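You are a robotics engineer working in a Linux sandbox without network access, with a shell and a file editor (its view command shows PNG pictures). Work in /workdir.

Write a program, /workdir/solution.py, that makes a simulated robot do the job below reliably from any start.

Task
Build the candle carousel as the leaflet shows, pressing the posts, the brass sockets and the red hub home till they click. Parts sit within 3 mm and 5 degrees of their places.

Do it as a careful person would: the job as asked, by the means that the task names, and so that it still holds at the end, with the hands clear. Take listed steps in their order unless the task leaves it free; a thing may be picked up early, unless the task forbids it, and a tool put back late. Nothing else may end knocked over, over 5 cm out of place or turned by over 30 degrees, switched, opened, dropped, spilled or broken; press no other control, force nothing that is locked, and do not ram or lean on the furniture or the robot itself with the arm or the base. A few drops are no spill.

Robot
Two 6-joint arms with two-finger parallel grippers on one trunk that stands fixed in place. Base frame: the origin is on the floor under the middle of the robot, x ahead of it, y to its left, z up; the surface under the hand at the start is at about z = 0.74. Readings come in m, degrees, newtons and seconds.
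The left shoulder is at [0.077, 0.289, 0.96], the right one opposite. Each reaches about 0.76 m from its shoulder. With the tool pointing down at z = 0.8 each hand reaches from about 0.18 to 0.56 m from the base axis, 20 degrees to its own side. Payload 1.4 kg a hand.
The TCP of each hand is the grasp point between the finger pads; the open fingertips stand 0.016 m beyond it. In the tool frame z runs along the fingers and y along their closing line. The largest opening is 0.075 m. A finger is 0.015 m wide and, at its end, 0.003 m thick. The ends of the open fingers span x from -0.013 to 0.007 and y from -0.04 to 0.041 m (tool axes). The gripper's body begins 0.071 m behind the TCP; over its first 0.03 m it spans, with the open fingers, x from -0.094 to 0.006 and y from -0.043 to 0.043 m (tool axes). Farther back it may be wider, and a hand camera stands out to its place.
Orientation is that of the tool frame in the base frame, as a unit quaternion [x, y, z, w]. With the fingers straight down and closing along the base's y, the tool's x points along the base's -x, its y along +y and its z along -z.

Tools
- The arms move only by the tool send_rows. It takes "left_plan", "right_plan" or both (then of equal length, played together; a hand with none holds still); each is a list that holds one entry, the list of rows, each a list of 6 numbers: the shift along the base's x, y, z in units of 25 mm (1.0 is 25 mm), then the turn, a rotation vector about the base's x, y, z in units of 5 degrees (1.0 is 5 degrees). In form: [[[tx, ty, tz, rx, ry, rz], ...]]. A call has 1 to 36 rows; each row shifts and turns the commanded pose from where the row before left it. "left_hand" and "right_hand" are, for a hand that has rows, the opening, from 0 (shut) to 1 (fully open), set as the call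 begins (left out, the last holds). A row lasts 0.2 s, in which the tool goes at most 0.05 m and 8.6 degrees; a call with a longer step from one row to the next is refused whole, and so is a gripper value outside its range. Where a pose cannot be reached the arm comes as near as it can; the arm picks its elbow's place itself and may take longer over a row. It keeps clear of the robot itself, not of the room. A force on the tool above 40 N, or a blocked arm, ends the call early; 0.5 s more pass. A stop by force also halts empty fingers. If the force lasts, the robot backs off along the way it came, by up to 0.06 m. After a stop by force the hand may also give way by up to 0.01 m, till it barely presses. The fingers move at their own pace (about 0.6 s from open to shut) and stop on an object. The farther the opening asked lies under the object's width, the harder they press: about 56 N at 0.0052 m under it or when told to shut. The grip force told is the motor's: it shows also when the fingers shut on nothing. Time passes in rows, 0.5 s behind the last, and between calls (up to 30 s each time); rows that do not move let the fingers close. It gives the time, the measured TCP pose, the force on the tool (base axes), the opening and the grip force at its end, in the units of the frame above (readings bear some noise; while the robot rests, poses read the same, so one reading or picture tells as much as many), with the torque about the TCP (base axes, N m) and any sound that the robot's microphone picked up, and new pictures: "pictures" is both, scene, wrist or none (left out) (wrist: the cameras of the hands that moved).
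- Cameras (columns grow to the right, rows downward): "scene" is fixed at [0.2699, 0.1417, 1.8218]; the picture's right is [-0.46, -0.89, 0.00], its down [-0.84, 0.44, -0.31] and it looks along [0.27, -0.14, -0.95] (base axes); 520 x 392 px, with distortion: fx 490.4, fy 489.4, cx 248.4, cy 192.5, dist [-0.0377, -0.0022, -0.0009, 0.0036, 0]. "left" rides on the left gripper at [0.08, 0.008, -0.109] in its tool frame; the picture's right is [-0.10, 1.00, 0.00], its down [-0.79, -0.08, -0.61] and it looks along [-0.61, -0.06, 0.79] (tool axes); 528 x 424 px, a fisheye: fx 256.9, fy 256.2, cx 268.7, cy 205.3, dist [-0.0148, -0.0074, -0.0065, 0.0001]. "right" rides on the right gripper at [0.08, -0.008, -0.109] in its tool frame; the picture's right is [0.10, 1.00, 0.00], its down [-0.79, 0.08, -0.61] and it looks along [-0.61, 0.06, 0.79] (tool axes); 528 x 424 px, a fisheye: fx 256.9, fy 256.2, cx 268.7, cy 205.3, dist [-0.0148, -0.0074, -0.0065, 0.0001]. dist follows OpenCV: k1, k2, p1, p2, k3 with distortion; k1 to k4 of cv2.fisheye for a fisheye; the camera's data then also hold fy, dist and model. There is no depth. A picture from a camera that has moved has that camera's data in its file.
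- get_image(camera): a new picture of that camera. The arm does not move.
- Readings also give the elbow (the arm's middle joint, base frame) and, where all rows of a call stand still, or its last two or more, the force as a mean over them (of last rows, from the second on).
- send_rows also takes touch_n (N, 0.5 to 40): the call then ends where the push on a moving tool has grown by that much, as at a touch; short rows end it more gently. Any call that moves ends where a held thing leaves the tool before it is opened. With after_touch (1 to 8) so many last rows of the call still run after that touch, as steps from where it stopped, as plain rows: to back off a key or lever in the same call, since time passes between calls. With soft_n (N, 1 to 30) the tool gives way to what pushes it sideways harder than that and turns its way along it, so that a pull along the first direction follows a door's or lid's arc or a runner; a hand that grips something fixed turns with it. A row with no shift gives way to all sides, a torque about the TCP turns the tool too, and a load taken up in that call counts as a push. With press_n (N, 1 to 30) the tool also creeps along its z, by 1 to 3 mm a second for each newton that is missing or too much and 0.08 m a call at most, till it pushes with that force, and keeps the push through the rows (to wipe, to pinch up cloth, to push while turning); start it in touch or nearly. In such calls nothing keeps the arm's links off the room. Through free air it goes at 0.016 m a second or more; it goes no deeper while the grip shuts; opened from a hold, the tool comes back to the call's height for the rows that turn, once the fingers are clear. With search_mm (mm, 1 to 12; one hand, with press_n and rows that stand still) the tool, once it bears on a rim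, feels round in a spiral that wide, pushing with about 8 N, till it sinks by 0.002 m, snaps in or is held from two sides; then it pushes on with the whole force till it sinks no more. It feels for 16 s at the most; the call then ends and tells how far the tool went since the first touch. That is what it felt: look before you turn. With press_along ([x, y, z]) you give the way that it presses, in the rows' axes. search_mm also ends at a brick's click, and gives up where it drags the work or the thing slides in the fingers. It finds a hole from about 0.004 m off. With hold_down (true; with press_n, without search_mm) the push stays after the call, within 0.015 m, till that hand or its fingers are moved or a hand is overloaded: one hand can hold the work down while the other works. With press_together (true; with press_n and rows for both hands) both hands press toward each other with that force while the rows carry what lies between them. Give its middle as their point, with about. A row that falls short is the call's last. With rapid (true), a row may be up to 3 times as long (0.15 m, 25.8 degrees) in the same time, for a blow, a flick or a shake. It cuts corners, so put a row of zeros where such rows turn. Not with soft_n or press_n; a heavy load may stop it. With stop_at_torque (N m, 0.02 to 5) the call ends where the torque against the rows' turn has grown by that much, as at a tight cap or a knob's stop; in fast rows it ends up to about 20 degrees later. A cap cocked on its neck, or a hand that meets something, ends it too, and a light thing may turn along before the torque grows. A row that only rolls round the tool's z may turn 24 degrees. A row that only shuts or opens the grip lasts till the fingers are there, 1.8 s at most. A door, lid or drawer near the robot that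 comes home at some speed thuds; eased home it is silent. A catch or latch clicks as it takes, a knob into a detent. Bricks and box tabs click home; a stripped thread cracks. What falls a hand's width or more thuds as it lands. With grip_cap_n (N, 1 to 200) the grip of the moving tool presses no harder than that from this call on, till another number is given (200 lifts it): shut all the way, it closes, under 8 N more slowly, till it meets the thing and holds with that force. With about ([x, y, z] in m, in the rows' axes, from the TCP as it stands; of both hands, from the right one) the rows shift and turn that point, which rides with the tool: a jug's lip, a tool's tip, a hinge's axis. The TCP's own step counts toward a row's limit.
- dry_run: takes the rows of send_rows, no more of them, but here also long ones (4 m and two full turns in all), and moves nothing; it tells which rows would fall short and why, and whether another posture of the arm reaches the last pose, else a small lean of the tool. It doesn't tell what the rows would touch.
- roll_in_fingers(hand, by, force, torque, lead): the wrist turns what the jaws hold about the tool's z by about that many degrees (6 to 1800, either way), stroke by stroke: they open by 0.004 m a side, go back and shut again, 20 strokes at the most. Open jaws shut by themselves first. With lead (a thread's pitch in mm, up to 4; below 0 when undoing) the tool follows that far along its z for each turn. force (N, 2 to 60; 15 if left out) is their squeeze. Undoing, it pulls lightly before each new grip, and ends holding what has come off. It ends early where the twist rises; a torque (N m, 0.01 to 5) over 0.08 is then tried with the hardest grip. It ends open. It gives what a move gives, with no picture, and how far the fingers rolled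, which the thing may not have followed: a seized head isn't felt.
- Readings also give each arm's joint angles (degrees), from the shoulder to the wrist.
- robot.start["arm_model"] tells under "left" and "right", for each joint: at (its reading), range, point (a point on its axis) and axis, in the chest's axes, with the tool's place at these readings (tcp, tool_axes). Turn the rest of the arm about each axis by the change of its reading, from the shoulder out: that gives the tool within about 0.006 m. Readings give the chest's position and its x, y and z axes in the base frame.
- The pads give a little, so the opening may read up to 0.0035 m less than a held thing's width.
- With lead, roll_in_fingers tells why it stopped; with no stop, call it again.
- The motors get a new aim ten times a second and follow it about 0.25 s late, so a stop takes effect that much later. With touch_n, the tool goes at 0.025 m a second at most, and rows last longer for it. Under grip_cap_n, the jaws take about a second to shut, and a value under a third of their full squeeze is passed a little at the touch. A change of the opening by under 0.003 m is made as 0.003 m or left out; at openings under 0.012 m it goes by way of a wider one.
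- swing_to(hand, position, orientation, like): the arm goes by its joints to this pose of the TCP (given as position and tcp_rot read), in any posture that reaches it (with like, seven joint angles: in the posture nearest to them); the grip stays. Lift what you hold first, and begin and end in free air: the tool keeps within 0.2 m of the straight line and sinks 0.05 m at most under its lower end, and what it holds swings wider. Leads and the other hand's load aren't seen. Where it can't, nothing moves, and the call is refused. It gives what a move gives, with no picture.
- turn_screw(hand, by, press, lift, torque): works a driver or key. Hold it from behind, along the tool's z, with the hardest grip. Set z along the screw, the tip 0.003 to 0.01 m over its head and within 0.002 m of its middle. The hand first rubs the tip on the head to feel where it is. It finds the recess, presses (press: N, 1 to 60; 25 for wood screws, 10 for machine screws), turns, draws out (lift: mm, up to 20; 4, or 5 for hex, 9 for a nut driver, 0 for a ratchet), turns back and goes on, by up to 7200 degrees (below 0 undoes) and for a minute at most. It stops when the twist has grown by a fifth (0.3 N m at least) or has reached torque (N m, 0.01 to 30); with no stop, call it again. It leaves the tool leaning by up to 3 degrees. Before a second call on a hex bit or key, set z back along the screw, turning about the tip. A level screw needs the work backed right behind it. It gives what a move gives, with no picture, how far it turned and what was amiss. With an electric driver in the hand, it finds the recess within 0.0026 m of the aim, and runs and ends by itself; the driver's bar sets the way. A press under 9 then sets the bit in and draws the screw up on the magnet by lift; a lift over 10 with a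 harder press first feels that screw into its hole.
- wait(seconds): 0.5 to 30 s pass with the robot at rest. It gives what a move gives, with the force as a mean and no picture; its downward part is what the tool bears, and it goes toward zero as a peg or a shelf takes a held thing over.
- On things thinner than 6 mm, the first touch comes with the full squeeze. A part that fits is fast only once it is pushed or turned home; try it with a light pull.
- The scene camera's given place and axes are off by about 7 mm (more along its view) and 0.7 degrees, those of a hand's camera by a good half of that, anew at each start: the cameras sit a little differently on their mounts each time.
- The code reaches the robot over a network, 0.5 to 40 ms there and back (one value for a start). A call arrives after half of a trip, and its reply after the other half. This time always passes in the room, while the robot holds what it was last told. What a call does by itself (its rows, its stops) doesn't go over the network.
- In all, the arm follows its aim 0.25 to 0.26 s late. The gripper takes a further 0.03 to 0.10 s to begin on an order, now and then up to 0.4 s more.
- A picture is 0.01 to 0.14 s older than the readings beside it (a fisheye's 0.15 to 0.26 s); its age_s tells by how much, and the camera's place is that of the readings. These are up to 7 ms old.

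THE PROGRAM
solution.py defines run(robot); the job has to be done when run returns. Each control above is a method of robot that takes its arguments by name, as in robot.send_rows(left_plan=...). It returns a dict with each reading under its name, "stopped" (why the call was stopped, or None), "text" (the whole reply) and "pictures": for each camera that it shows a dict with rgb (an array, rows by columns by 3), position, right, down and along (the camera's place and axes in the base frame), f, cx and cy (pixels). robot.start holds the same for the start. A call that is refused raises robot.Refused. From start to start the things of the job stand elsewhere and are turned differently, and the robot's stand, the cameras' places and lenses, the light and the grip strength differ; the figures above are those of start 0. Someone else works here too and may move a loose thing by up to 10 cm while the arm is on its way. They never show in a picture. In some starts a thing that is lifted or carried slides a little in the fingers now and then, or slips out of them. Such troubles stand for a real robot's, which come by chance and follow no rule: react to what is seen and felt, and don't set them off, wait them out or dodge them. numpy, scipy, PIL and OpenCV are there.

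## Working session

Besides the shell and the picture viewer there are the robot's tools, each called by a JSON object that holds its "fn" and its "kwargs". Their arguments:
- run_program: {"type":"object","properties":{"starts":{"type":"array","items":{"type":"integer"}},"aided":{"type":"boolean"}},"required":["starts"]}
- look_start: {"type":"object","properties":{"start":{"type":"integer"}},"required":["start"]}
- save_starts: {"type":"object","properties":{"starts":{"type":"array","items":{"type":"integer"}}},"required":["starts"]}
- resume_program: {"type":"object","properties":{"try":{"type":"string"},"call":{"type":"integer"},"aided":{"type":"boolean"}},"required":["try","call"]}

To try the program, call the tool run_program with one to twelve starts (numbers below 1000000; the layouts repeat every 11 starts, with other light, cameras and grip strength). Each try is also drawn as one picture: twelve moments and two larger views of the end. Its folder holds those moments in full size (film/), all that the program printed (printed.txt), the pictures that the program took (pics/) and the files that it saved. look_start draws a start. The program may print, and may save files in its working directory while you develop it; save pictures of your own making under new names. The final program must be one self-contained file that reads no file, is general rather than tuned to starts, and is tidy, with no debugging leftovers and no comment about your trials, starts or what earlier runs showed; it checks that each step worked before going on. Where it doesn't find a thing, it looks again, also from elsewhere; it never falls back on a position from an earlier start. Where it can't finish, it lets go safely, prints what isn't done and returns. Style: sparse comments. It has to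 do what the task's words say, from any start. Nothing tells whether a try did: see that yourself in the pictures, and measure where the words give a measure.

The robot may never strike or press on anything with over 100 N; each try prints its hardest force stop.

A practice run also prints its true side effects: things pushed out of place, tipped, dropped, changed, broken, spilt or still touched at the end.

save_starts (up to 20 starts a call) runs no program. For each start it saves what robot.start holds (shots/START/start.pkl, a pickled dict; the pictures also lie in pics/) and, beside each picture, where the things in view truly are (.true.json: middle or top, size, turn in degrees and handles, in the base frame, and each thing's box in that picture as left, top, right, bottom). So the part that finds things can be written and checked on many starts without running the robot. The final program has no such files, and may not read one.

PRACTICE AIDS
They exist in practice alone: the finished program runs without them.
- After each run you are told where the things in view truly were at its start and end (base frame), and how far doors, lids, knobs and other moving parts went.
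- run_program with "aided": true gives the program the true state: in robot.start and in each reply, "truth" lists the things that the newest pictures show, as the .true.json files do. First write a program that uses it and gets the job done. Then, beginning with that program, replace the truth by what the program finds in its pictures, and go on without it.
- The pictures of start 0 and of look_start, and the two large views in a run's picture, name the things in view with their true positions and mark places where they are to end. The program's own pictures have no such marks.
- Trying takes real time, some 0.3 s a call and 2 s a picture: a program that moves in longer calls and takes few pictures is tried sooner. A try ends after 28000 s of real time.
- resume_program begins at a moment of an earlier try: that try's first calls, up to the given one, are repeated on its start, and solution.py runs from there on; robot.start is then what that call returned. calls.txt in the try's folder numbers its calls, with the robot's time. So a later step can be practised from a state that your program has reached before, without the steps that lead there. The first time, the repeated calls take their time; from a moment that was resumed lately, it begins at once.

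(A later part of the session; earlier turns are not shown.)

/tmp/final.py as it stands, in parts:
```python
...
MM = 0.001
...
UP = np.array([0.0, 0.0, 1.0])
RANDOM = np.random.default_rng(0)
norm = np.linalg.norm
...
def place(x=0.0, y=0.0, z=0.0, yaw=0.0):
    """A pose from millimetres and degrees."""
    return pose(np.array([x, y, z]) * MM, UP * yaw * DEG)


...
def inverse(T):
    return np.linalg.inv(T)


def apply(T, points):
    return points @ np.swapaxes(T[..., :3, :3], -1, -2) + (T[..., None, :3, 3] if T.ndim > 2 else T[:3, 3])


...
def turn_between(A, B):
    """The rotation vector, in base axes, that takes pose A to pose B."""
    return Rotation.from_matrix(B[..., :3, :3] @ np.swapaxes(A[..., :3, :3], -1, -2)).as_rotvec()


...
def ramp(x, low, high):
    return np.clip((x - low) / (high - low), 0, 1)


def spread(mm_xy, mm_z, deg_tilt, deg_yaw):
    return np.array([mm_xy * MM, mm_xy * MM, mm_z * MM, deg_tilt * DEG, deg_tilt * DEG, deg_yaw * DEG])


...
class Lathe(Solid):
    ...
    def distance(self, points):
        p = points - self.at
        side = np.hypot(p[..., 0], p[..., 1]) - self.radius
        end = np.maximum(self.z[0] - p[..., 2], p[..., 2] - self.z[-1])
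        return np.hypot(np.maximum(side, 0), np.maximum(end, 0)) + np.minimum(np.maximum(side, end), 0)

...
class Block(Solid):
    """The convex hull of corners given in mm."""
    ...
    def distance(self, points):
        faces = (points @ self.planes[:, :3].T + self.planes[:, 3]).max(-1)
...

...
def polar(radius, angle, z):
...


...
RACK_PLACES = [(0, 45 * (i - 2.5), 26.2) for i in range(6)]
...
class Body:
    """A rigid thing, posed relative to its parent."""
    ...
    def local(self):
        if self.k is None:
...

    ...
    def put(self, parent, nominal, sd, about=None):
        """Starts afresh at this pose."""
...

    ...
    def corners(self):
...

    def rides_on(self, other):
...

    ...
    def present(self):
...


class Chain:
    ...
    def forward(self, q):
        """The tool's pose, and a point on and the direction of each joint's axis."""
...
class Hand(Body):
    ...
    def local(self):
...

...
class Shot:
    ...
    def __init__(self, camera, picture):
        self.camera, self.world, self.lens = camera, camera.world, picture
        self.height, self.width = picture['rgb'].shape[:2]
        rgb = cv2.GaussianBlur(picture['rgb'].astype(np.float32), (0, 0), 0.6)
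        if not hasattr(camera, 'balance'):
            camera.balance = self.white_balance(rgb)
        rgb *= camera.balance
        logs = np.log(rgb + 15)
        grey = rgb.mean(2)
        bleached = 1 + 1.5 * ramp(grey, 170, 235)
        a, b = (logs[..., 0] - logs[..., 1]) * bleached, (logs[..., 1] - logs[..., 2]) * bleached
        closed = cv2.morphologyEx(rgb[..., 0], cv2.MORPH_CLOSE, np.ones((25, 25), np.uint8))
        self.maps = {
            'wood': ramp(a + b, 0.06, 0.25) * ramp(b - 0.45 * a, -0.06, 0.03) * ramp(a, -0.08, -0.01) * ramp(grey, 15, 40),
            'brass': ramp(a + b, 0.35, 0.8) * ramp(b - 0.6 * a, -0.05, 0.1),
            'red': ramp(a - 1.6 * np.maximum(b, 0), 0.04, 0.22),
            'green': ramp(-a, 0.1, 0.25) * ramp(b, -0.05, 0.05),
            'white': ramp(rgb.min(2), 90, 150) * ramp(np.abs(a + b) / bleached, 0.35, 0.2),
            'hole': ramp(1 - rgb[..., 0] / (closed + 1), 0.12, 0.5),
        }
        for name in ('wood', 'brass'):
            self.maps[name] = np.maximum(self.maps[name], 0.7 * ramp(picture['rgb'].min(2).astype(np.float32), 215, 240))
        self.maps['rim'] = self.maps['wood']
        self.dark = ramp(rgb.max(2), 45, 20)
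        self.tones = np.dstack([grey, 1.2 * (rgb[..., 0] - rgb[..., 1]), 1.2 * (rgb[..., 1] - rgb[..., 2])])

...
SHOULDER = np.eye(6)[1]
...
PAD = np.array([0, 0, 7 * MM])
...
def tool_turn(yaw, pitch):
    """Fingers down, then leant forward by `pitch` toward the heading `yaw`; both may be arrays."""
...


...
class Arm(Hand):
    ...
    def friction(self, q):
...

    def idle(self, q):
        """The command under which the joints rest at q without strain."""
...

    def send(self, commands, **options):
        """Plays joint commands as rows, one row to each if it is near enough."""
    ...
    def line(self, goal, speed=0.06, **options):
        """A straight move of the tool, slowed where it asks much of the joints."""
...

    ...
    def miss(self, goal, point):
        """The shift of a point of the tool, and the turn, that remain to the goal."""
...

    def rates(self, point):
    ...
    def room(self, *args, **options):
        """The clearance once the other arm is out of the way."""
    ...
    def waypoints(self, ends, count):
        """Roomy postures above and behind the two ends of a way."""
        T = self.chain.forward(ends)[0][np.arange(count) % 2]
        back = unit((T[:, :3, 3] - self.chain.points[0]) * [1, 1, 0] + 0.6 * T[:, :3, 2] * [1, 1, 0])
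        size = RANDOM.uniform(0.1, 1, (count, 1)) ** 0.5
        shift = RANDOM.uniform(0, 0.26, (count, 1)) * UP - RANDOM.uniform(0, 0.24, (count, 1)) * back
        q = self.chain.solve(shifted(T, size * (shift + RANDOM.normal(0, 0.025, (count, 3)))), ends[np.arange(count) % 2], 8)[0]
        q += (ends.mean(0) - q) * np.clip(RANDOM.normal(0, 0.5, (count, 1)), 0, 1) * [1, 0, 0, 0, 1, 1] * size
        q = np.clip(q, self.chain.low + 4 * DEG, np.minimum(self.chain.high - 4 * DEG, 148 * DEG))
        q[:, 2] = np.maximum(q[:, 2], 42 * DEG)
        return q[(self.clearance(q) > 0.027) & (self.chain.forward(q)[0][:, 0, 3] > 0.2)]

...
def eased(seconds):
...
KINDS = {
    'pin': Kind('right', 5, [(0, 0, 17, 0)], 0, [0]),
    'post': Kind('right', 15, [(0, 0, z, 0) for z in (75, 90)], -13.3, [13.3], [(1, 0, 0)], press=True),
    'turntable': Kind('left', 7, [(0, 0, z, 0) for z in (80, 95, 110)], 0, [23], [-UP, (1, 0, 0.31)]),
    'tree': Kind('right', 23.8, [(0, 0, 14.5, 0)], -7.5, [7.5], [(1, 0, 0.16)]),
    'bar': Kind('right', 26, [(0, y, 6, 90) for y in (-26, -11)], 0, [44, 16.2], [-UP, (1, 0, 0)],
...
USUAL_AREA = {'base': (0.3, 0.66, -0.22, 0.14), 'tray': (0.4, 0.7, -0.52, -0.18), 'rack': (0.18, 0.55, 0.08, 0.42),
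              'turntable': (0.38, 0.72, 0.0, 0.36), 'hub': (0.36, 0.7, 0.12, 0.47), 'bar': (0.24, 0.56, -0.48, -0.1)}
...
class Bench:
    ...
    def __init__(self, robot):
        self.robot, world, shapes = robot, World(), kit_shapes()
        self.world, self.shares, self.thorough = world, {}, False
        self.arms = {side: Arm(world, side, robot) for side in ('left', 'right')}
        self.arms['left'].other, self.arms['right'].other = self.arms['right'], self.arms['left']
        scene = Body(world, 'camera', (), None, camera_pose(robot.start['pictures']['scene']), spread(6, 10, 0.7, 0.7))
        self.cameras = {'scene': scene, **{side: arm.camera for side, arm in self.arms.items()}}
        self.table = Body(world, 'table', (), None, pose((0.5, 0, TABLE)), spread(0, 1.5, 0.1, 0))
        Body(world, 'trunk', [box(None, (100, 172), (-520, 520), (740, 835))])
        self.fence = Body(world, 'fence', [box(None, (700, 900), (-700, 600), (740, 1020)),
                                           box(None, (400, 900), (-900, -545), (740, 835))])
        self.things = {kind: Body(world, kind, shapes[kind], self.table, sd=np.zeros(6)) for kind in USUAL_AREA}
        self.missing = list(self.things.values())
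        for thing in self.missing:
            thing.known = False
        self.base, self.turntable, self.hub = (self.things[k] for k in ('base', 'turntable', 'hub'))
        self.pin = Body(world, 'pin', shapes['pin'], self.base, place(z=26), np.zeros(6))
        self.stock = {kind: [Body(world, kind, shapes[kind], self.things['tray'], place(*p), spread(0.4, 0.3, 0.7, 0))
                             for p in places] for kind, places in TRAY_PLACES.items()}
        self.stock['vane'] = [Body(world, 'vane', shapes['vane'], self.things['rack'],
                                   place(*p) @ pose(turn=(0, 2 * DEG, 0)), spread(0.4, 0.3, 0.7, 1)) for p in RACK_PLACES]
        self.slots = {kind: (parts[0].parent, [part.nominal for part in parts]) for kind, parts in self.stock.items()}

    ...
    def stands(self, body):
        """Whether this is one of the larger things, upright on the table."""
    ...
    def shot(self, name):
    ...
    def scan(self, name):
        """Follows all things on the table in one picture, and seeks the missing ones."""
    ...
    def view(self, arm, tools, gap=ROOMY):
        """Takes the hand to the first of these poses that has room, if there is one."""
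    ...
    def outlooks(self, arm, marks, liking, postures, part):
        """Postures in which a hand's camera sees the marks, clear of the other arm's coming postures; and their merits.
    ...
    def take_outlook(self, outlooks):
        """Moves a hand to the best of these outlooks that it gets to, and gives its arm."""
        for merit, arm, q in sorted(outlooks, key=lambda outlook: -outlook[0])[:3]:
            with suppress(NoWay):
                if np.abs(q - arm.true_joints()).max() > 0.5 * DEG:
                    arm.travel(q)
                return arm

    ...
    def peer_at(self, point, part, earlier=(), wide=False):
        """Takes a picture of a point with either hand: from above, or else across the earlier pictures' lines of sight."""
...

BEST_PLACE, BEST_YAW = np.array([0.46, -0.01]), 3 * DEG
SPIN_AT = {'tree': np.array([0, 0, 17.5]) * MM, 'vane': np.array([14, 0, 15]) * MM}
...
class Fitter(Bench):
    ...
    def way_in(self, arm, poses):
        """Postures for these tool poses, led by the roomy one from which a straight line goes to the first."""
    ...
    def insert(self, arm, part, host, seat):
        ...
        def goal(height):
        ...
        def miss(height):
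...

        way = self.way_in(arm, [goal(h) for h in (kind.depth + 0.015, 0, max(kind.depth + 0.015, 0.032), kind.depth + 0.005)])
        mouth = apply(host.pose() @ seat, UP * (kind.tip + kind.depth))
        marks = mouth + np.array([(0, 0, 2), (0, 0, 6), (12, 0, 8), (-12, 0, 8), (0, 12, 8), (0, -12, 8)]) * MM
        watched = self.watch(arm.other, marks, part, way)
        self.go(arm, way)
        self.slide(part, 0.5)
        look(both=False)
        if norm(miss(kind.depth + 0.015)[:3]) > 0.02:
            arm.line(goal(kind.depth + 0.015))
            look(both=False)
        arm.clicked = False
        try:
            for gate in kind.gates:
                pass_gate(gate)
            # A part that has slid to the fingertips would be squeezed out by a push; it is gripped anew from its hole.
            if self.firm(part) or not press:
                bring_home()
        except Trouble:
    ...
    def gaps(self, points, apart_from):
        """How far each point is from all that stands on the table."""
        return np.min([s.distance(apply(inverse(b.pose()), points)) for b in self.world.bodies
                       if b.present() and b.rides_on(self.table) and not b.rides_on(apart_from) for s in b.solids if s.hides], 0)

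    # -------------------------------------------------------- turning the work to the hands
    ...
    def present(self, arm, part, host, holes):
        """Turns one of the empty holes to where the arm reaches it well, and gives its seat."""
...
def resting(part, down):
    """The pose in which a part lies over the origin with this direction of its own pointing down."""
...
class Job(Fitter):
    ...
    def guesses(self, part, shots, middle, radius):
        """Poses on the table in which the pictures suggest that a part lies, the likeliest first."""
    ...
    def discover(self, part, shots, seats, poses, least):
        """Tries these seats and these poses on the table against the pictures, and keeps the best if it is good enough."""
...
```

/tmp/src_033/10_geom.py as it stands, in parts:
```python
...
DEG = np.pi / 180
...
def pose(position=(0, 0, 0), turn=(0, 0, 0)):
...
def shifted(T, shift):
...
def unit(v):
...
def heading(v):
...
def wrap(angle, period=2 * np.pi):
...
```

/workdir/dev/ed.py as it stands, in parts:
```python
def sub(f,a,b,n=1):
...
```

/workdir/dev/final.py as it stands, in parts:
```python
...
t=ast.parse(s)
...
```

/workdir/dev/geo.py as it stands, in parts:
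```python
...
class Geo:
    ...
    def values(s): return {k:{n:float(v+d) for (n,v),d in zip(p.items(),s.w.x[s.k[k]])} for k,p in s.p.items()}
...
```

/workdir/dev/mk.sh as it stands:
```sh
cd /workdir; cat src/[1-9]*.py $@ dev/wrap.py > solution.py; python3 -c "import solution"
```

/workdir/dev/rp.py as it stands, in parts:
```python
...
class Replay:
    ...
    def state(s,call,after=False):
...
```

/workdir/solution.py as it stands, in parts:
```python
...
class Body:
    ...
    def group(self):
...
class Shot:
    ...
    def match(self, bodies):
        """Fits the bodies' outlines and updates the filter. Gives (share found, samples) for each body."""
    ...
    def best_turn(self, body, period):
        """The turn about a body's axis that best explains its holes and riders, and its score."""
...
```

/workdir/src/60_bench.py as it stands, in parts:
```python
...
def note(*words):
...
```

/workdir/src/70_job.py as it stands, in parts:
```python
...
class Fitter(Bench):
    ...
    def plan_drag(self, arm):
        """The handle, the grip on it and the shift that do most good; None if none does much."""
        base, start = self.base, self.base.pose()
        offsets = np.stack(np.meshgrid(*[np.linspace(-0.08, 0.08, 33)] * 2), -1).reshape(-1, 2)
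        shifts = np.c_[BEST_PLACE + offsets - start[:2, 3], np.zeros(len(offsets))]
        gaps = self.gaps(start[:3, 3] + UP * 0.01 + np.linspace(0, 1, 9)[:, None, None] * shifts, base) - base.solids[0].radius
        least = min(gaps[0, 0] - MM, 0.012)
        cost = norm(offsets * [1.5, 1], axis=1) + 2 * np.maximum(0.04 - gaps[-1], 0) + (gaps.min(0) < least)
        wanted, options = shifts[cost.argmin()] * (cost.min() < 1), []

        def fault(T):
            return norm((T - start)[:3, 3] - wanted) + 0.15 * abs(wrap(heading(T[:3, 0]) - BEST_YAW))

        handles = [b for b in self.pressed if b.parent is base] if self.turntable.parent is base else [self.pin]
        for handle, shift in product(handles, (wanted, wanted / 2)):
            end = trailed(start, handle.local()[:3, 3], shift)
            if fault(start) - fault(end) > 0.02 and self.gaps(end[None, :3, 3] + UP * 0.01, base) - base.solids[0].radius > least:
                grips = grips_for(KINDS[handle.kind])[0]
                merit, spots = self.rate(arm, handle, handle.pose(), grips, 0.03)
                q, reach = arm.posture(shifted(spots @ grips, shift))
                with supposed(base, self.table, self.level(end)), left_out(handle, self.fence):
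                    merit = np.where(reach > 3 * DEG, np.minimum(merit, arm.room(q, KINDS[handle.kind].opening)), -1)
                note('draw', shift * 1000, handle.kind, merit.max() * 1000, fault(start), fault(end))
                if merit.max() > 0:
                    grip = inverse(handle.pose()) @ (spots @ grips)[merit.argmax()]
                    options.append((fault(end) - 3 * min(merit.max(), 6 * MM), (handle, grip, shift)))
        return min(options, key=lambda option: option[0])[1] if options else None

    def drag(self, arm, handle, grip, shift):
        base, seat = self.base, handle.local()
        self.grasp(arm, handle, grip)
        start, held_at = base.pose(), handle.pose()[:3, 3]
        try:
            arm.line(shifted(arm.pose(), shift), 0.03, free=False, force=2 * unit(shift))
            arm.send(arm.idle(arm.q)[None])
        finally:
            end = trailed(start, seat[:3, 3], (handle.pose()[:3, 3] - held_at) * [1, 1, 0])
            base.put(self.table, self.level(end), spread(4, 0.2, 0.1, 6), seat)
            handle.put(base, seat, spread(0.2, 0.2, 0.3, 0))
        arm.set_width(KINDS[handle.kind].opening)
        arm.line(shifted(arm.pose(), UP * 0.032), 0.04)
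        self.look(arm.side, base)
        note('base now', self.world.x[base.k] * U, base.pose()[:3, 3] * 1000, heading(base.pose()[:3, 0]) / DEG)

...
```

```bash
cd /workdir/dev; export OMP_NUM_THREADS=1; cat > /tmp/e5.py <<'EOF'
from ed import *
sub('j', """        start, held_at = base.pose(), handle.pose()[:3, 3]
        try:
            arm.line(shifted(arm.pose(), shift), 0.03, free=False, force=2 * unit(shift))
            arm.send(arm.idle(arm.q)[None])
""", """        start, held_at, goal = base.pose(), handle.pose()[:3, 3], shifted(arm.pose(), shift)
        try:
            for force in (2, 7, 12):
                if arm.miss(goal, PAD)[:3] @ unit(shift) > 0.012:
                    arm.line(goal, 0.03, free=False, force=force * unit(shift))
            arm.send(np.linspace(arm.command, arm.idle(arm.q), 4)[1:])
""")
sub('j', "+ 0.15 * abs(wrap(heading(T[:3, 0]) - BEST_YAW))", "+ 0.15 * max(abs(wrap(heading(T[:3, 0]))) - 10 * DEG, 0)")
sub('j', "BEST_PLACE, BEST_YAW = np.array([0.46, -0.01]), 3 * DEG", "BEST_PLACE = np.array([0.46, -0.01])")
EOF
PYTHONPATH=.:$PYTHONPATH python3 /tmp/e5.py; cat final.py; python3 final.py /tmp/final.py; sed -n 110,221p ../src/10_geom.py
```

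```text
import glob,re,ast,sys
s=''.join(open(f).read() for f in sorted(glob.glob('/workdir/src/[1-9]*.py')))
s=s.replace('def note(*words):\n    pass\n\n\n','')
s='\n'.join(l for l in s.split('\n') if not re.match(r'\s*(note\(|U = |self\.last = )',l))
s=re.sub(r'\n{4,}','\n\n\n',s).rstrip('\n')+'\n'
open(sys.argv[1],'w').write(s)
t=ast.parse(s)
names={n.id for n in ast.walk(t) if isinstance(n,ast.Name) and isinstance(n.ctx,ast.Load)}|{n.attr for n in ast.walk(t) if isinstance(n,ast.Attribute) and isinstance(n.ctx,ast.Load)}
for n in ast.walk(t):
    if isinstance(n,(ast.FunctionDef,ast.ClassDef)) and n.name not in names and not n.name.startswith('__'): print('unused def',n.name)
    if isinstance(n,ast.Name) and isinstance(n.ctx,ast.Store) and n.id not in names and n.id!='_': print('unused name',n.id,n.lineno)
    if isinstance(n,ast.Attribute) and isinstance(n.ctx,ast.Store) and n.attr not in names: print('unused attr',n.attr,n.lineno)
    if isinstance(n,(ast.Import,ast.ImportFrom)):
        for a in n.names:
            if (a.asname or a.name) not in names: print('unused import',a.name)
    if isinstance(n,ast.FunctionDef):
        loads={m.id for m in ast.walk(n) if isinstance(m,ast.Name) and isinstance(m.ctx,ast.Load)}
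        for m in ast.walk(n):
            if isinstance(m,ast.Name) and isinstance(m.ctx,ast.Store) and m.id not in loads and m.id!='_': print('unused local',n.name,m.id,m.lineno)
        for a in n.args.args:
            if a.arg not in loads and a.arg!='self': print('unused arg',n.name,a.arg)
print(len(s.split('\n')),'lines; longest',max(map(len,s.split('\n'))), 'over 130:',[i+1 for i,l in enumerate(s.split('\n')) if len(l)>130])
unused def run
unused local take_outlook merit 1539
2324 lines; longest 149 over 130: [783, 843, 1116, 1406, 1550, 1888, 1962, 2130, 2278]
        self.r, self.z = profile[:, 0], profile[:, 1] + 1e-7 * np.arange(len(profile))
        self.radius = self.r.max()
        sides = int(np.clip(self.radius / MM * 1.5, 24, 120))
        step = 2 * np.pi / sides
        closed = np.vstack([[0, profile[0, 1] - 1e-9], profile, [0, profile[-1, 1] + 1e-9]])
        along = unit(np.diff(closed, axis=0))
        normals = np.c_[along[:, 1], -along[:, 0]]

        def swept(rz, angle):
            return np.array([rz[0] * np.cos(angle), rz[0] * np.sin(angle), rz[1]])

        edges = []
        for t in np.arange(sides) * step:
            for i, p in enumerate(profile):
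                before, after = normals[i], normals[i + 1]
                if p[0] > 0 and before[0] * after[1] > before[1] * after[0]:
                    edges.append((swept(p, t) + self.at, swept(p, t + step) + self.at,
                                  swept(before, t + step / 2), swept(after, t + step / 2)))
                if i + 1 < len(profile):
                    edges.append((swept(p, t) + self.at, swept(profile[i + 1], t) + self.at,
                                  swept(after, t - step / 2), swept(after, t + step / 2)))
        if self.radius < 15 * MM:
            heights = np.linspace(self.z[0], self.z[-1], int((self.z[-1] - self.z[0]) / (5 * MM)) + 2)
            balls = [[*self.at[:2], z, min(np.interp(z, self.z, self.r), z - self.z[0], self.z[-1] - z)]
                     for z in heights]
        else:
            angles = np.arange(0, 2 * np.pi, 8 * MM / self.radius)
            balls = [[*(swept((self.radius, self.z[-1]), t) + self.at), 0] for t in angles]
        self.finish(colour, edges, balls)

    def distance(self, points):
        p = points - self.at
        side = np.hypot(p[..., 0], p[..., 1]) - self.radius
        end = np.maximum(self.z[0] - p[..., 2], p[..., 2] - self.z[-1])
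        return np.hypot(np.maximum(side, 0), np.maximum(end, 0)) + np.minimum(np.maximum(side, end), 0)

    def hit(self, eye, rays, margin):
        """How far along each ray the solid begins."""
        with np.errstate(divide='ignore', invalid='ignore'):
            t0, t1 = (self.low - margin - eye) / rays, (self.high + margin - eye) / rays
        near, far = np.maximum(np.minimum(t0, t1).max(1), 0), np.maximum(t0, t1).min(1)
        depth = np.full(len(rays), np.inf)
        k = np.flatnonzero(near < far)
        t = near[k, None] + (far - near)[k, None] * np.linspace(0.002, 0.998, 24)
        p = eye - self.at + rays[k, None] * t[..., None]
        inside = np.hypot(p[..., 0], p[..., 1]) < np.interp(p[..., 2], self.z, self.r) + margin
        depth[k] = np.where(inside, t, np.inf).min(1)
        return depth


class Block(Solid):
    """The convex hull of corners given in mm."""

    def __init__(self, colour, corners):
        hull = ConvexHull(np.array(corners, float) * MM)
        self.planes = np.unique(hull.equations.round(7), axis=0)
        edges, balls = [], []
        for i, face in enumerate(hull.simplices):
            for k, j in enumerate(hull.neighbors[i]):
                n0, n1 = hull.equations[i, :3], hull.equations[j, :3]
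                if j > i and n0 @ n1 < 0.99999:
                    a, b = hull.points[np.delete(face, k)]
                    edges.append((a, b, n0, n1))
                    balls += list(np.linspace(a, b, int(norm(b - a) / (9 * MM)) + 2))
        balls = np.array(balls)
        balls = balls[np.unique(np.round(balls / (4 * MM)), axis=0, return_index=True)[1]]
        self.finish(colour, edges, np.c_[balls, np.zeros(len(balls))])

    def distance(self, points):
        faces = (points @ self.planes[:, :3].T + self.planes[:, 3]).max(-1)
        box = norm(np.maximum(np.maximum(self.low - points, points - self.high), 0), axis=-1)
        return np.where(faces > 0, np.maximum(faces, box), faces)

    def hit(self, eye, rays, margin):
        rate = rays @ self.planes[:, :3].T + 1e-12
        t = (margin - self.planes[:, :3] @ eye - self.planes[:, 3]) / rate
        near, far = np.where(rate < 0, t, 0).max(1), np.where(rate > 0, t, np.inf).min(1)
        return np.where(near < far, near, np.inf)


class Hole(Solid):
    """The dark mouth of a hole in a level face."""
    hides = False

    def __init__(self, at, radius, sides=20):
        angles = at[3] * DEG + (np.arange(sides + 1) + 0.5) * 2 * np.pi / sides
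        out = np.c_[np.cos(angles), np.sin(angles), 0 * angles]
        rim = (np.array(at[:3]) + out * radius / np.cos(np.pi / sides)) * MM
        out = (out[1:] + out[:-1]) * 1e-3
        self.finish('hole', list(zip(rim[:-1], rim[1:], out + UP, out - UP)), [])

    def outline(self, eye):
        return unit(eye - self.a)[:, 2] > 0.2


def box(colour, xs, ys, zs, corner=0.0, bevel=0.0):
    """A box with its upright edges rounded by `corner` and its level edges cut by `bevel`."""
    angles = np.array([0, 30, 60, 90]) * DEG if corner else [0]
    levels = {(zs[0], bevel), (zs[0] + bevel, 0), (zs[1] - bevel, 0), (zs[1], bevel)}
    return Block(colour, [(x + sx * ((corner - cut) * np.cos(t) - corner), y + sy * ((corner - cut) * np.sin(t) - corner), z)
                          for x, sx in zip(xs, (-1, 1)) for y, sy in zip(ys, (-1, 1))
                          for z, cut in sorted(levels) for t in angles])


def disc(colour, radius, height, bevel):
    return Lathe(colour, [(radius - bevel, 0), (radius, bevel), (radius, height - bevel), (radius - bevel, height)])


def polar(radius, angle, z):
    return radius * np.cos(angle * DEG), radius * np.sin(angle * DEG), z, angle
```

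```bash
cd /workdir/dev; awk 'length>120 {print FILENAME": "FNR": "$0}' ../src/*.py | grep -v " note(" | sed 's/..\/src\///'
```

```text
10_geom.py: 209:     return Block(colour, [(x + sx * ((corner - cut) * np.cos(t) - corner), y + sy * ((corner - cut) * np.sin(t) - corner), z)
20_parts.py: 60:             Block(None, [(x + a, y + b, z + c) for a, c in ((-11, -8), (11, 8), (25, -10), (3, -26)) for b in (-13, 13)]),
30_world.py: 88:         self.tool = pose(np.array(model['tcp']) + chest, Rotation.from_matrix(np.transpose(model['tool_axes'])).as_rotvec())
30_world.py: 216:         balls += [(p[..., j, :] + (p[..., j - 1, :] - p[..., j, :]) * t, 0.05) for j in (3, 2) for t in np.arange(5) / 5]
40_see.py: 25:             'wood': ramp(a + b, 0.06, 0.25) * ramp(b - 0.45 * a, -0.06, 0.03) * ramp(a, -0.08, -0.01) * ramp(grey, 15, 40),
40_see.py: 33:             self.maps[name] = np.maximum(self.maps[name], 0.7 * ramp(picture['rgb'].min(2).astype(np.float32), 215, 240))
40_see.py: 79:                 rows.append((points, across, unit(b[e] - a[e]), np.full(len(at), index), np.full(len(at), solid.colour)))
40_see.py: 251:         for part, solid in [(body, s) for s in body.solids if s.colour == 'hole'] + [(b, b.solids[1]) for b in riders if b.kind in ('tree', 'vane')]:
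40_see.py: 279:         u, v = x * scale + 2 * k[2] * x * y + k[3] * (t + 2 * x * x), y * scale + k[2] * (t + 2 * y * y) + 2 * k[3] * x * y
40_see.py: 311:             k = np.flatnonzero(np.maximum(local_rays @ to_middle, 0) ** 2 > to_middle @ to_middle - (solid.size + 3 * MM) ** 2 - 1e-9)
50_arm.py: 121:         length = norm(np.diff(T[:, :3, 3], axis=0), axis=1).sum() + 0.25 * norm(turn_between(T[:-1], T[1:]), axis=1).sum()
50_arm.py: 191:         lead = self.friction(self.q)[1] + 0.3 * DEG + depth / -self.rates(point)[2, 1] * np.r_[0, eased(depth / 0.012), 1]
50_arm.py: 245:         things = [(s, b.pose()) for b in self.world.bodies if b.present() and not b.rides_on(self) for s in b.solids if s.hides]
50_arm.py: 250:         gap = np.minimum(cap, (norm(balls[:, :, None] - other_balls, axis=-1) - radii[:, None] - other_radii).min((1, 2)))
50_arm.py: 262:                 gap = np.minimum(gap, points[..., 2].min(1) - floor + (4 * MM if fingertip else 0 if body.kind in KINDS else -5 * MM))
50_arm.py: 322:         q = self.chain.solve(shifted(T, size * (shift + RANDOM.normal(0, 0.025, (count, 3)))), ends[np.arange(count) % 2], 8)[0]
60_bench.py: 74:                                    place(*p) @ pose(turn=(0, 2 * DEG, 0)), spread(0.4, 0.3, 0.7, 1)) for p in RACK_PLACES]
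60_bench.py: 89:         return body.kind in USUAL_AREA and body.parent is self.table and body.local()[2, 2] > 0.99 and body.local()[2, 3] < 0.006
60_bench.py: 151:         """Follows a thing, also if it has shifted. Gives the share of it that was seen, or None if it is out of view."""
60_bench.py: 191:             return [T @ place(yaw=way * yaw) for yaw in range(0, 61, 10) for way in (1, -1)[:1 + (yaw > 0)] for T in spots + [last]]
60_bench.py: 210:             if (quality or 0) > (best[0] or 0.6) and shares.get(thing, 1) > 0.5 and np.median(list(shares.values())) > 0.5:
60_bench.py: 299:         T = tool_turn(heading(middle - arm.chain.points[0]) + RANDOM.uniform(-1.3, 1.3, n), RANDOM.uniform(-0.1, 1.35, n))
60_bench.py: 301:         T[:, :3, 3] = middle - (T[:, :3, :3] @ (mount[:3, 3] + ray * RANDOM.uniform(0.15, 0.34, (n, 1)))[..., None])[..., 0]
60_bench.py: 337:             return norm(np.cross(sight, own), axis=1) / (length + 0.1) * ramp(-sight[:, 2], 0.05, 0.3) * ramp(-sight[:, 2], 0.95, 0.5)
60_bench.py: 345:         """Takes a picture of a point with either hand: from above, or else across the earlier pictures' lines of sight."""
60_bench.py: 347:             across = [ramp(norm(np.cross(sight, unit(point - shot.camera.pose()[:3, 3])), axis=1), 0, 0.85) for shot in earlier]
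70_job.py: 71:         """The grip, in the part's frame, that leaves most room both where the part is and at its goal; and that room."""
70_job.py: 265:                 bias = (0.5 + 0.15 * attempt) * MM * (attempt > 1) * np.array([np.cos(2.4 * attempt), np.sin(2.4 * attempt), 0])
70_job.py: 289:             way = self.way_in(arm, [goal(h) for h in (kind.depth + 0.015, 0, max(kind.depth + 0.015, 0.032), kind.depth + 0.005)])
70_job.py: 322:         self.insert(arm, part, host, pose(seat[:3, 3], UP * heading((inverse(host.pose()) @ part.pose())[:3, 0])), entered=True)
70_job.py: 335:         return [seat for seat in seats if all(norm((t - seat[:3, 3])[:2]) > 8 * MM or abs(t[2] - seat[2, 3]) > 0.02 for t in taken)]
70_job.py: 340:                        if b.present() and b.rides_on(self.table) and not b.rides_on(apart_from) for s in b.solids if s.hides], 0)
70_job.py: 359:         gaps = self.gaps(start[:3, 3] + UP * 0.01 + np.linspace(0, 1, 9)[:, None, None] * shifts, base) - base.solids[0].radius
70_job.py: 370:             if fault(start) - fault(end) > 0.02 and self.gaps(end[None, :3, 3] + UP * 0.01, base) - base.solids[0].radius > least:
70_job.py: 411:             return shifted(tool_turn(yaw, pitch[k]), host.pose()[:3, 3] + apply(pose(turn=UP * angle), spots[which[k]])) @ pose(-PAD)
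70_job.py: 415:         which, pitch, share = (a.ravel() for a in np.meshgrid(range(len(handles)), np.arange(40, 62, 5) * DEG, (0.3, 0.5, 0.7)))
80_run.py: 59:         apart = part.parent is not self.table or self.gaps(apply(part.pose(), part.corners().mean(0)[None]), part)[0] > 0
80_run.py: 63:         """Tries these seats and these poses on the table against the pictures, and keeps the best if it is good enough."""
80_run.py: 67:             part.put(parent, nominal, *((spread(5, 2.5, 9, 14), about) if parent is self.table else (spread(0.5, 3, 2, 3), None)))
80_run.py: 90:         for i, offset in enumerate([None, (0, 0), (0.08, 0.1), (0.08, -0.1), (-0.08, -0.1), (-0.08, 0.1), (0, 0.24), (0, -0.24)]):
80_run.py: 93:             shots = self.peer_at(last + [*offset, 0], part, wide=True) if offset else [self.scan(side) for side in self.arms]
80_run.py: 102:                 near = [(holder, seat) for holder, seat in seats if norm(apply(holder.pose() @ seat, centre) - lead) < 0.04]
80_run.py: 103:                 if shots and self.discover(part, shots, near, [first] + self.guesses(part, shots[:1], lead, 0.035), 0.52):
80_run.py: 114:         strain = [abs(np.hypot(*span[:2]) - 0.38) + 0.4 * np.maximum(abs(heading(span)) - 35 * DEG, 0) for span in spans]
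80_run.py: 119:         return np.array([pose(spot, UP * yaw * DEG) @ resting(part, down) for down in KINDS[part.kind].rests for yaw in range(0, 360, 30)])
80_run.py: 122:         """Postures that set a part down in, or else near to, one of these rests; and how far each is off, the least first."""
80_run.py: 164:         """Picks a fallen part up any way it can be had, and lays it so that it can be gripped for one of these goals."""
80_run.py: 266:         """Looks the carousel over from both sides and from above, and forgets the loose parts that are not seen there."""
80_run.py: 269:             tools = [shifted(tool_turn(-way * 50 * DEG, 25 * DEG), self.base.pose()[:3, 3] + np.array([-0.8, way, 0]) * away + UP * 0.2)
```

```bash
cd /workdir/dev; export OMP_NUM_THREADS=1; rm -rf /tmp/src_035; cp -r ../src /tmp/src_035; cat > /tmp/e6.py <<'EOF'
from ed import *
R='80_run'
sub('g', """    return Block(colour, [(x + sx * ((corner - cut) * np.cos(t) - corner), y + sy * ((corner - cut) * np.sin(t) - corner), z)
""", """    return Block(colour, [(x + sx * ((corner - cut) * np.cos(t) - corner),
                           y + sy * ((corner - cut) * np.sin(t) - corner), z)
""")
sub('p', """            Block(None, [(x + a, y + b, z + c) for a, c in ((-11, -8), (11, 8), (25, -10), (3, -26)) for b in (-13, 13)]),
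""", """            Block(None, [(x + a, y + b, z + c) for a, c in ((-11, -8), (11, 8), (25, -10), (3, -26))
                         for b in (-13, 13)]),
""")
sub('w', """        self.tool = pose(np.array(model['tcp']) + chest, Rotation.from_matrix(np.transpose(model['tool_axes'])).as_rotvec())
""", """        turn = Rotation.from_matrix(np.transpose(model['tool_axes'])).as_rotvec()
        self.tool = pose(np.array(model['tcp']) + chest, turn)
""")
sub('w', """        balls += [(p[..., j, :] + (p[..., j - 1, :] - p[..., j, :]) * t, 0.05) for j in (3, 2) for t in np.arange(5) / 5]
""", """        balls += [(p[..., j, :] * (1 - t) + p[..., j - 1, :] * t, 0.05) for j in (3, 2) for t in np.arange(5) / 5]
""")
sub('s', """            'wood': ramp(a + b, 0.06, 0.25) * ramp(b - 0.45 * a, -0.06, 0.03) * ramp(a, -0.08, -0.01) * ramp(grey, 15, 40),
""", """            'wood': (ramp(a + b, 0.06, 0.25) * ramp(b - 0.45 * a, -0.06, 0.03) * ramp(a, -0.08, -0.01)
                     * ramp(grey, 15, 40)),
""")
sub('s', """        for name in ('wood', 'brass'):
            self.maps[name] = np.maximum(self.maps[name], 0.7 * ramp(picture['rgb'].min(2).astype(np.float32), 215, 240))
""", """        glare = 0.7 * ramp(picture['rgb'].min(2).astype(np.float32), 215, 240)
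        for name in ('wood', 'brass'):
            self.maps[name] = np.maximum(self.maps[name], glare)
""")
sub('s', """                rows.append((points, across, unit(b[e] - a[e]), np.full(len(at), index), np.full(len(at), solid.colour)))
""", """                rows.append((points, across, unit(b[e] - a[e]), np.full(len(e), index), np.full(len(e), solid.colour)))
""")
sub('s', """        for part, solid in [(body, s) for s in body.solids if s.colour == 'hole'] + [(b, b.solids[1]) for b in riders if b.kind in ('tree', 'vane')]:
""", """        holes = [(body, s) for s in body.solids if s.colour == 'hole']
        for part, solid in holes + [(b, b.solids[1]) for b in riders if b.kind in ('tree', 'vane')]:
""")
sub('s', """        u, v = x * scale + 2 * k[2] * x * y + k[3] * (t + 2 * x * x), y * scale + k[2] * (t + 2 * y * y) + 2 * k[3] * x * y
""", """        u = x * scale + 2 * k[2] * x * y + k[3] * (t + 2 * x * x)
        v = y * scale + 2 * k[3] * x * y + k[2] * (t + 2 * y * y)
""")
sub('s', """            k = np.flatnonzero(np.maximum(local_rays @ to_middle, 0) ** 2 > to_middle @ to_middle - (solid.size + 3 * MM) ** 2 - 1e-9)
""", """            passing = to_middle @ to_middle - np.maximum(local_rays @ to_middle, 0) ** 2
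            k = np.flatnonzero(passing < (solid.size + 3 * MM) ** 2)
""")
sub('a', """        length = norm(np.diff(T[:, :3, 3], axis=0), axis=1).sum() + 0.25 * norm(turn_between(T[:-1], T[1:]), axis=1).sum()
""", """        length = (norm(np.diff(T[:, :3, 3], axis=0), axis=1) + 0.25 * norm(turn_between(T[:-1], T[1:]), axis=1)).sum()
""")
sub('a', """        lead = self.friction(self.q)[1] + 0.3 * DEG + depth / -self.rates(point)[2, 1] * np.r_[0, eased(depth / 0.012), 1]
        self.send(self.idle(self.q) + np.outer(lead, SHOULDER))
""", """        angles = depth / -self.rates(point)[2, 1] * np.r_[0, eased(depth / 0.012), 1]
        self.send(self.idle(self.q) + np.outer(self.friction(self.q)[1] + 0.3 * DEG + angles, SHOULDER))
""")
sub('a', """        things = [(s, b.pose()) for b in self.world.bodies if b.present() and not b.rides_on(self) for s in b.solids if s.hides]
""", """        things = [(s, b.pose()) for b in self.world.bodies if b.present() and not b.rides_on(self)
                  for s in b.solids if s.hides]
""")
sub('a', """        gap = np.minimum(cap, (norm(balls[:, :, None] - other_balls, axis=-1) - radii[:, None] - other_radii).min((1, 2)))
        gap = np.minimum(gap, (balls[..., 2] - radii).min(1) - floor)
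""", """        gap = (norm(balls[:, :, None] - other_balls, axis=-1) - radii[:, None] - other_radii).min((1, 2))
        gap = np.minimum(np.minimum(gap, cap), (balls[..., 2] - radii).min(1) - floor)
""")
sub('a', """                gap = np.minimum(gap, points[..., 2].min(1) - floor + (4 * MM if fingertip else 0 if body.kind in KINDS else -5 * MM))
""", """                grace = 4 * MM if fingertip else 0 if body.kind in KINDS else -5 * MM
                gap = np.minimum(gap, points[..., 2].min(1) - floor + grace)
""")
sub('a', """        T = self.chain.forward(ends)[0][np.arange(count) % 2]
""", """        starts = ends[np.arange(count) % 2]
        T = self.chain.forward(starts)[0]
""")
sub('a', ", ends[np.arange(count) % 2], 8)[0]", ", starts, 8)[0]")
sub('b', """        self.stock['vane'] = [Body(world, 'vane', shapes['vane'], self.things['rack'],
                                   place(*p) @ pose(turn=(0, 2 * DEG, 0)), spread(0.4, 0.3, 0.7, 1)) for p in RACK_PLACES]
""", """        droop = pose(turn=(0, 2 * DEG, 0))
        self.stock['vane'] = [Body(world, 'vane', shapes['vane'], self.things['rack'], place(*p) @ droop,
                                   spread(0.4, 0.3, 0.7, 1)) for p in RACK_PLACES]
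""")
sub('b', """        return body.kind in USUAL_AREA and body.parent is self.table and body.local()[2, 2] > 0.99 and body.local()[2, 3] < 0.006
""", """        upright, height = body.local()[2, 2:]
        return body.kind in USUAL_AREA and body.parent is self.table and upright > 0.99 and height < 0.006
""")
sub('b', "Follows a thing, also if it has shifted. Gives the share of it that was seen, or None if it is out of view.", "Follows a thing, also if it has shifted. Gives the share of it that was seen; None if it is out of view.")
sub('b', """            return [T @ place(yaw=way * yaw) for yaw in range(0, 61, 10) for way in (1, -1)[:1 + (yaw > 0)] for T in spots + [last]]
""", """            return [T @ place(yaw=yaw) for yaw in sorted(range(-60, 61, 10), key=abs) for T in spots + [last]]
""")
sub('b', """            if (quality or 0) > (best[0] or 0.6) and shares.get(thing, 1) > 0.5 and np.median(list(shares.values())) > 0.5:
""", """            if (quality or 0) > (best[0] or 0.6) and min(shares.get(thing, 1), np.median([*shares.values()])) > 0.5:
""")
sub('b', """        T = tool_turn(heading(middle - arm.chain.points[0]) + RANDOM.uniform(-1.3, 1.3, n), RANDOM.uniform(-0.1, 1.35, n))
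""", """        bearing = heading(middle - arm.chain.points[0])
        T = tool_turn(bearing + RANDOM.uniform(-1.3, 1.3, n), RANDOM.uniform(-0.1, 1.35, n))
""")
sub('b', """        T[:, :3, 3] = middle - (T[:, :3, :3] @ (mount[:3, 3] + ray * RANDOM.uniform(0.15, 0.34, (n, 1)))[..., None])[..., 0]
""", """        T[:, :3, 3] = middle - apply(T, (mount[:3, 3] + ray * RANDOM.uniform(0.15, 0.34, (n, 1)))[:, None])[:, 0]
""")
sub('b', """            return norm(np.cross(sight, own), axis=1) / (length + 0.1) * ramp(-sight[:, 2], 0.05, 0.3) * ramp(-sight[:, 2], 0.95, 0.5)
""", """            slope = ramp(-sight[:, 2], 0.05, 0.3) * ramp(-sight[:, 2], 0.95, 0.5)
            return slope * norm(np.cross(sight, own), axis=1) / (length + 0.1)
""")
sub('b', "Takes a picture of a point with either hand: from above, or else across the earlier pictures' lines of sight.", "Takes a picture of a point with either hand: from above, or else across the earlier lines of sight.")
sub('b', """            across = [ramp(norm(np.cross(sight, unit(point - shot.camera.pose()[:3, 3])), axis=1), 0, 0.85) for shot in earlier]
""", """            lines = [unit(point - shot.camera.pose()[:3, 3]) for shot in earlier]
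            across = [ramp(norm(np.cross(sight, line), axis=1), 0, 0.85) for line in lines]
""")
sub('b', """        for merit, arm, q in sorted(outlooks, key=lambda outlook: -outlook[0])[:3]:
            note('outlook', arm.side, merit, len(outlooks))
""", """        for _, arm, q in sorted(outlooks, key=lambda outlook: -outlook[0])[:3]:
            note('outlook', arm.side, _, len(outlooks))
""")
sub('j', "The grip, in the part's frame, that leaves most room both where the part is and at its goal; and that room.", "The grip, in the part's frame, that leaves most room where the part is and at its goal; and that room.")
sub('j', """                bias = (0.5 + 0.15 * attempt) * MM * (attempt > 1) * np.array([np.cos(2.4 * attempt), np.sin(2.4 * attempt), 0])
""", """                bias = np.array(polar((0.5 + 0.15 * attempt) * (attempt > 1), 137 * attempt, 0)[:3]) * MM
""")
sub('j', """            way = self.way_in(arm, [goal(h) for h in (kind.depth + 0.015, 0, max(kind.depth + 0.015, 0.032), kind.depth + 0.005)])
""", """            above = kind.depth + 0.015
            way = self.way_in(arm, [goal(height) for height in (above, 0, max(above, 0.032), above - 0.01)])
""")
sub('j', """            if norm(miss(kind.depth + 0.015)[:3]) > 0.02:
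                arm.line(goal(kind.depth + 0.015))
""", """            if norm(miss(above)[:3]) > 0.02:
                arm.line(goal(above))
""")
sub('j', """        self.insert(arm, part, host, pose(seat[:3, 3], UP * heading((inverse(host.pose()) @ part.pose())[:3, 0])), entered=True)
""", """        yaw = heading((inverse(host.pose()) @ part.pose())[:3, 0])
        self.insert(arm, part, host, pose(seat[:3, 3], UP * yaw), entered=True)
""")
sub('j', """        return [seat for seat in seats if all(norm((t - seat[:3, 3])[:2]) > 8 * MM or abs(t[2] - seat[2, 3]) > 0.02 for t in taken)]
""", """        return [seat for seat in seats
                if all(norm(t[:2] - seat[:2, 3]) > 8 * MM or abs(t[2] - seat[2, 3]) > 0.02 for t in taken)]
""")
sub('j', """        return np.min([s.distance(apply(inverse(b.pose()), points)) for b in self.world.bodies
                       if b.present() and b.rides_on(self.table) and not b.rides_on(apart_from) for s in b.solids if s.hides], 0)
""", """        bodies = [b for b in self.world.bodies if b.present() and b.rides_on(self.table) and not b.rides_on(apart_from)]
        return np.min([s.distance(apply(inverse(b.pose()), points)) for b in bodies for s in b.solids if s.hides], 0)
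""")
sub('j', """        base, start = self.base, self.base.pose()
        offsets =""", """        base, start = self.base, self.base.pose()

        def gap(middles):
            return self.gaps(middles + UP * 0.01, base) - base.solids[0].radius

        offsets =""")
sub('j', """        gaps = self.gaps(start[:3, 3] + UP * 0.01 + np.linspace(0, 1, 9)[:, None, None] * shifts, base) - base.solids[0].radius
""", """        gaps = gap(start[:3, 3] + np.linspace(0, 1, 9)[:, None, None] * shifts)
""")
sub('j', "self.gaps(end[None, :3, 3] + UP * 0.01, base) - base.solids[0].radius > least:", "gap(end[None, :3, 3])[0] > least:")
sub('j', """            return shifted(tool_turn(yaw, pitch[k]), host.pose()[:3, 3] + apply(pose(turn=UP * angle), spots[which[k]])) @ pose(-PAD)
""", """            pads = host.pose()[:3, 3] + apply(pose(turn=UP * angle), spots[which[k]])
            return shifted(tool_turn(yaw, pitch[k]), pads) @ pose(-PAD)
""")
sub('j', """        which, pitch, share = (a.ravel() for a in np.meshgrid(range(len(handles)), np.arange(40, 62, 5) * DEG, (0.3, 0.5, 0.7)))
""", """        options = np.meshgrid(range(len(handles)), np.arange(40, 62, 5) * DEG, (0.3, 0.5, 0.7))
        which, pitch, share = (a.ravel() for a in options)
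""")
sub(R, """        apart = part.parent is not self.table or self.gaps(apply(part.pose(), part.corners().mean(0)[None]), part)[0] > 0
""", """        middle = apply(part.pose(), part.corners().mean(0)[None])
        apart = part.parent is not self.table or self.gaps(middle, part)[0] > 0
""")
sub(R, "Tries these seats and these poses on the table against the pictures, and keeps the best if it is good enough.", "Tries these seats and these poses on the table against the pictures, and keeps the best if it is good.")
sub(R, """            part.put(parent, nominal, *((spread(5, 2.5, 9, 14), about) if parent is self.table else (spread(0.5, 3, 2, 3), None)))
""", """            doubt = (spread(5, 2.5, 9, 14), about) if parent is self.table else (spread(0.5, 3, 2, 3), None)
            part.put(parent, nominal, *doubt)
""")
sub(R, """        for i, offset in enumerate([None, (0, 0), (0.08, 0.1), (0.08, -0.1), (-0.08, -0.1), (-0.08, 0.1), (0, 0.24), (0, -0.24)]):
""", """        offsets = [None, (0, 0), (0.08, 0.1), (0.08, -0.1), (-0.08, -0.1), (-0.08, 0.1), (0, 0.24), (0, -0.24)]
        for i, offset in enumerate(offsets):
""")
sub(R, """            shots = self.peer_at(last + [*offset, 0], part, wide=True) if offset else [self.scan(side) for side in self.arms]
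""", """            shots = self.peer_at(last + [*offset, 0], part, wide=True) if offset else [*map(self.scan, self.arms)]
""")
sub(R, """                near = [(holder, seat) for holder, seat in seats if norm(apply(holder.pose() @ seat, centre) - lead) < 0.04]
                if shots and self.discover(part, shots, near, [first] + self.guesses(part, shots[:1], lead, 0.035), 0.52):
""", """                near = [(b, seat) for b, seat in seats if norm(apply(b.pose() @ seat, centre) - lead) < 0.04]
                poses = [first] + self.guesses(part, shots[:1], lead, 0.035)
                if shots and self.discover(part, shots, near, poses, 0.52):
""")
sub(R, """        strain = [abs(np.hypot(*span[:2]) - 0.38) + 0.4 * np.maximum(abs(heading(span)) - 35 * DEG, 0) for span in spans]
""", """        strain = [abs(np.hypot(*s[:2]) - 0.38) + 0.4 * np.maximum(abs(heading(s)) - 35 * DEG, 0) for s in spans]
""")
sub(R, """        return np.array([pose(spot, UP * yaw * DEG) @ resting(part, down) for down in KINDS[part.kind].rests for yaw in range(0, 360, 30)])
""", """        return np.array([pose(spot, UP * yaw * DEG) @ resting(part, down)
                         for down in KINDS[part.kind].rests for yaw in range(0, 360, 30)])
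""")
sub(R, "Postures that set a part down in, or else near to, one of these rests; and how far each is off, the least first.", "Postures that set a part down in or near one of these rests, and how far each is off; the least first.")
sub(R, "Picks a fallen part up any way it can be had, and lays it so that it can be gripped for one of these goals.", "Picks a fallen part up any way it can be had, and lays it so that it can be gripped for one of the goals.")
sub(R, "Looks the carousel over from both sides and from above, and forgets the loose parts that are not seen there.", "Looks the carousel over from both sides and above, and forgets the loose parts that are not seen there.")
sub(R, """            tools = [shifted(tool_turn(-way * 50 * DEG, 25 * DEG), self.base.pose()[:3, 3] + np.array([-0.8, way, 0]) * away + UP * 0.2)
                     for away in (0.15, 0.18, 0.21)]
            self.view(arm, tools)
""", """            over = shifted(tool_turn(-way * 50 * DEG, 25 * DEG), self.base.pose()[:3, 3] + UP * 0.2)
            self.view(arm, [shifted(over, np.array([-0.8, way, 0]) * away) for away in (0.15, 0.18, 0.21)])
""")
EOF
PYTHONPATH=.:$PYTHONPATH python3 /tmp/e6.py; awk 'length>120 {print FILENAME": "FNR": "$0}' ../src/*.py | grep -v " note(" | sed 's/..\/src\///'; python3 final.py /tmp/final.py; sh mk.sh; python3 t60.py; cat > /tmp/t.py <<'EOF'
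from rp import *
r=Replay('035_start77'); J=r.job; r.state(454-3)
marks=np.array([0.38,0.01,0.77])+np.array([(0, 0, 2), (0, 0, 6), (12, 0, 8)])*MM
o=J.outlooks(J.arms['left'],marks,lambda s,l:1/l,[],J.hub); print(len(o),o[0][0])
print(J.stands(J.base),J.stands(J.hub),J.stands(J.things['bar']))
print(J.arms['left'].waypoints(np.array([J.arms['left'].q,o[0][2]]),10).shape)
print(J.guesses(J.stock['candle'][0],[],np.zeros(3),0.1))
EOF
PYTHONPATH=.:$PYTHONPATH python3 /tmp/t.py
```

```text
unused def run
2353 lines; longest 120 over 130: []
[ 0.46 -0.02  0.74] -0.23245418052766312
583 None [ 0.46 -0.02  0.74] -0.23245418052766312 7.457864046096802
[ 0.46 -0.02  0.74] -0.23250840151943872
610 0.804787385295234 [ 0.4  -0.04  0.74] -39.80684374497477 5.438405275344849
[ 0.38 -0.09  0.74] -8.886938794248998
socket [0.09 0.   0.02] [0.08 0.08 0.  ] -> [ 0.46 -0.05  0.74] 14.10473423027353 5.7736170291900635
socket [-0.05  0.07  0.02] [-0.    0.04  0.  ] -> [ 0.45 -0.02  0.74] 6.729187586910327 4.410383701324463
3 0.0
True True False
(7, 6)
[]
```

```bash
cd /workdir/dev; export OMP_NUM_THREADS=1; cat > /tmp/t.py <<'EOF'
from rp import *
r=Replay('035_start77'); J=r.job; r.state(300)
marks=np.array([0.38,0.1,0.77])+np.array([(0, 0, 2), (0, 0, 6), (12, 0, 8)])*MM
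o=J.outlooks(J.arms['left'],marks,lambda s,l:1/l,[],J.hub); print(len(o),o[0][0],o[-1][0])
print(J.arms['left'].waypoints(np.array([J.arms['left'].q,o[0][2]]),10).sum())
sh=r.shot(next(c for c in r.files if c>=300)); print(sh.match(J.base.group()), sh.best_turn(J.turntable,120))
EOF
PYTHONPATH=.:$PYTHONPATH python3 /tmp/t.py; cat /tmp/src_035/[1-9]*.py wrap.py > ../solution.py; PYTHONPATH=.:$PYTHONPATH python3 /tmp/t.py; sh mk.sh
```

```text
60 6.544557519334657 5.041332911460472
25.628270965549664
[(np.float64(0.026663694457490263), np.float64(7.961196184158325)), (np.float64(0.0), np.float64(0.0)), (np.float64(0.0), np.float64(0.0)), (np.float64(0.0), np.float64(0.0)), (np.float64(0.0), np.float64(0.0)), (np.float64(0.0), np.float64(0.0)), (np.float64(0.0), np.float64(0.0))] (np.int64(0), np.float32(0.15))
60 6.544557519334657 5.041332911460472
25.628270965549664
[(np.float64(0.026663694457490263), np.float64(7.961196184158325)), (np.float64(0.0), np.float64(0.0)), (np.float64(0.0), np.float64(0.0)), (np.float64(0.0), np.float64(0.0)), (np.float64(0.0), np.float64(0.0)), (np.float64(0.0), np.float64(0.0)), (np.float64(0.0), np.float64(0.0))] (np.int64(0), np.float32(0.15))
```

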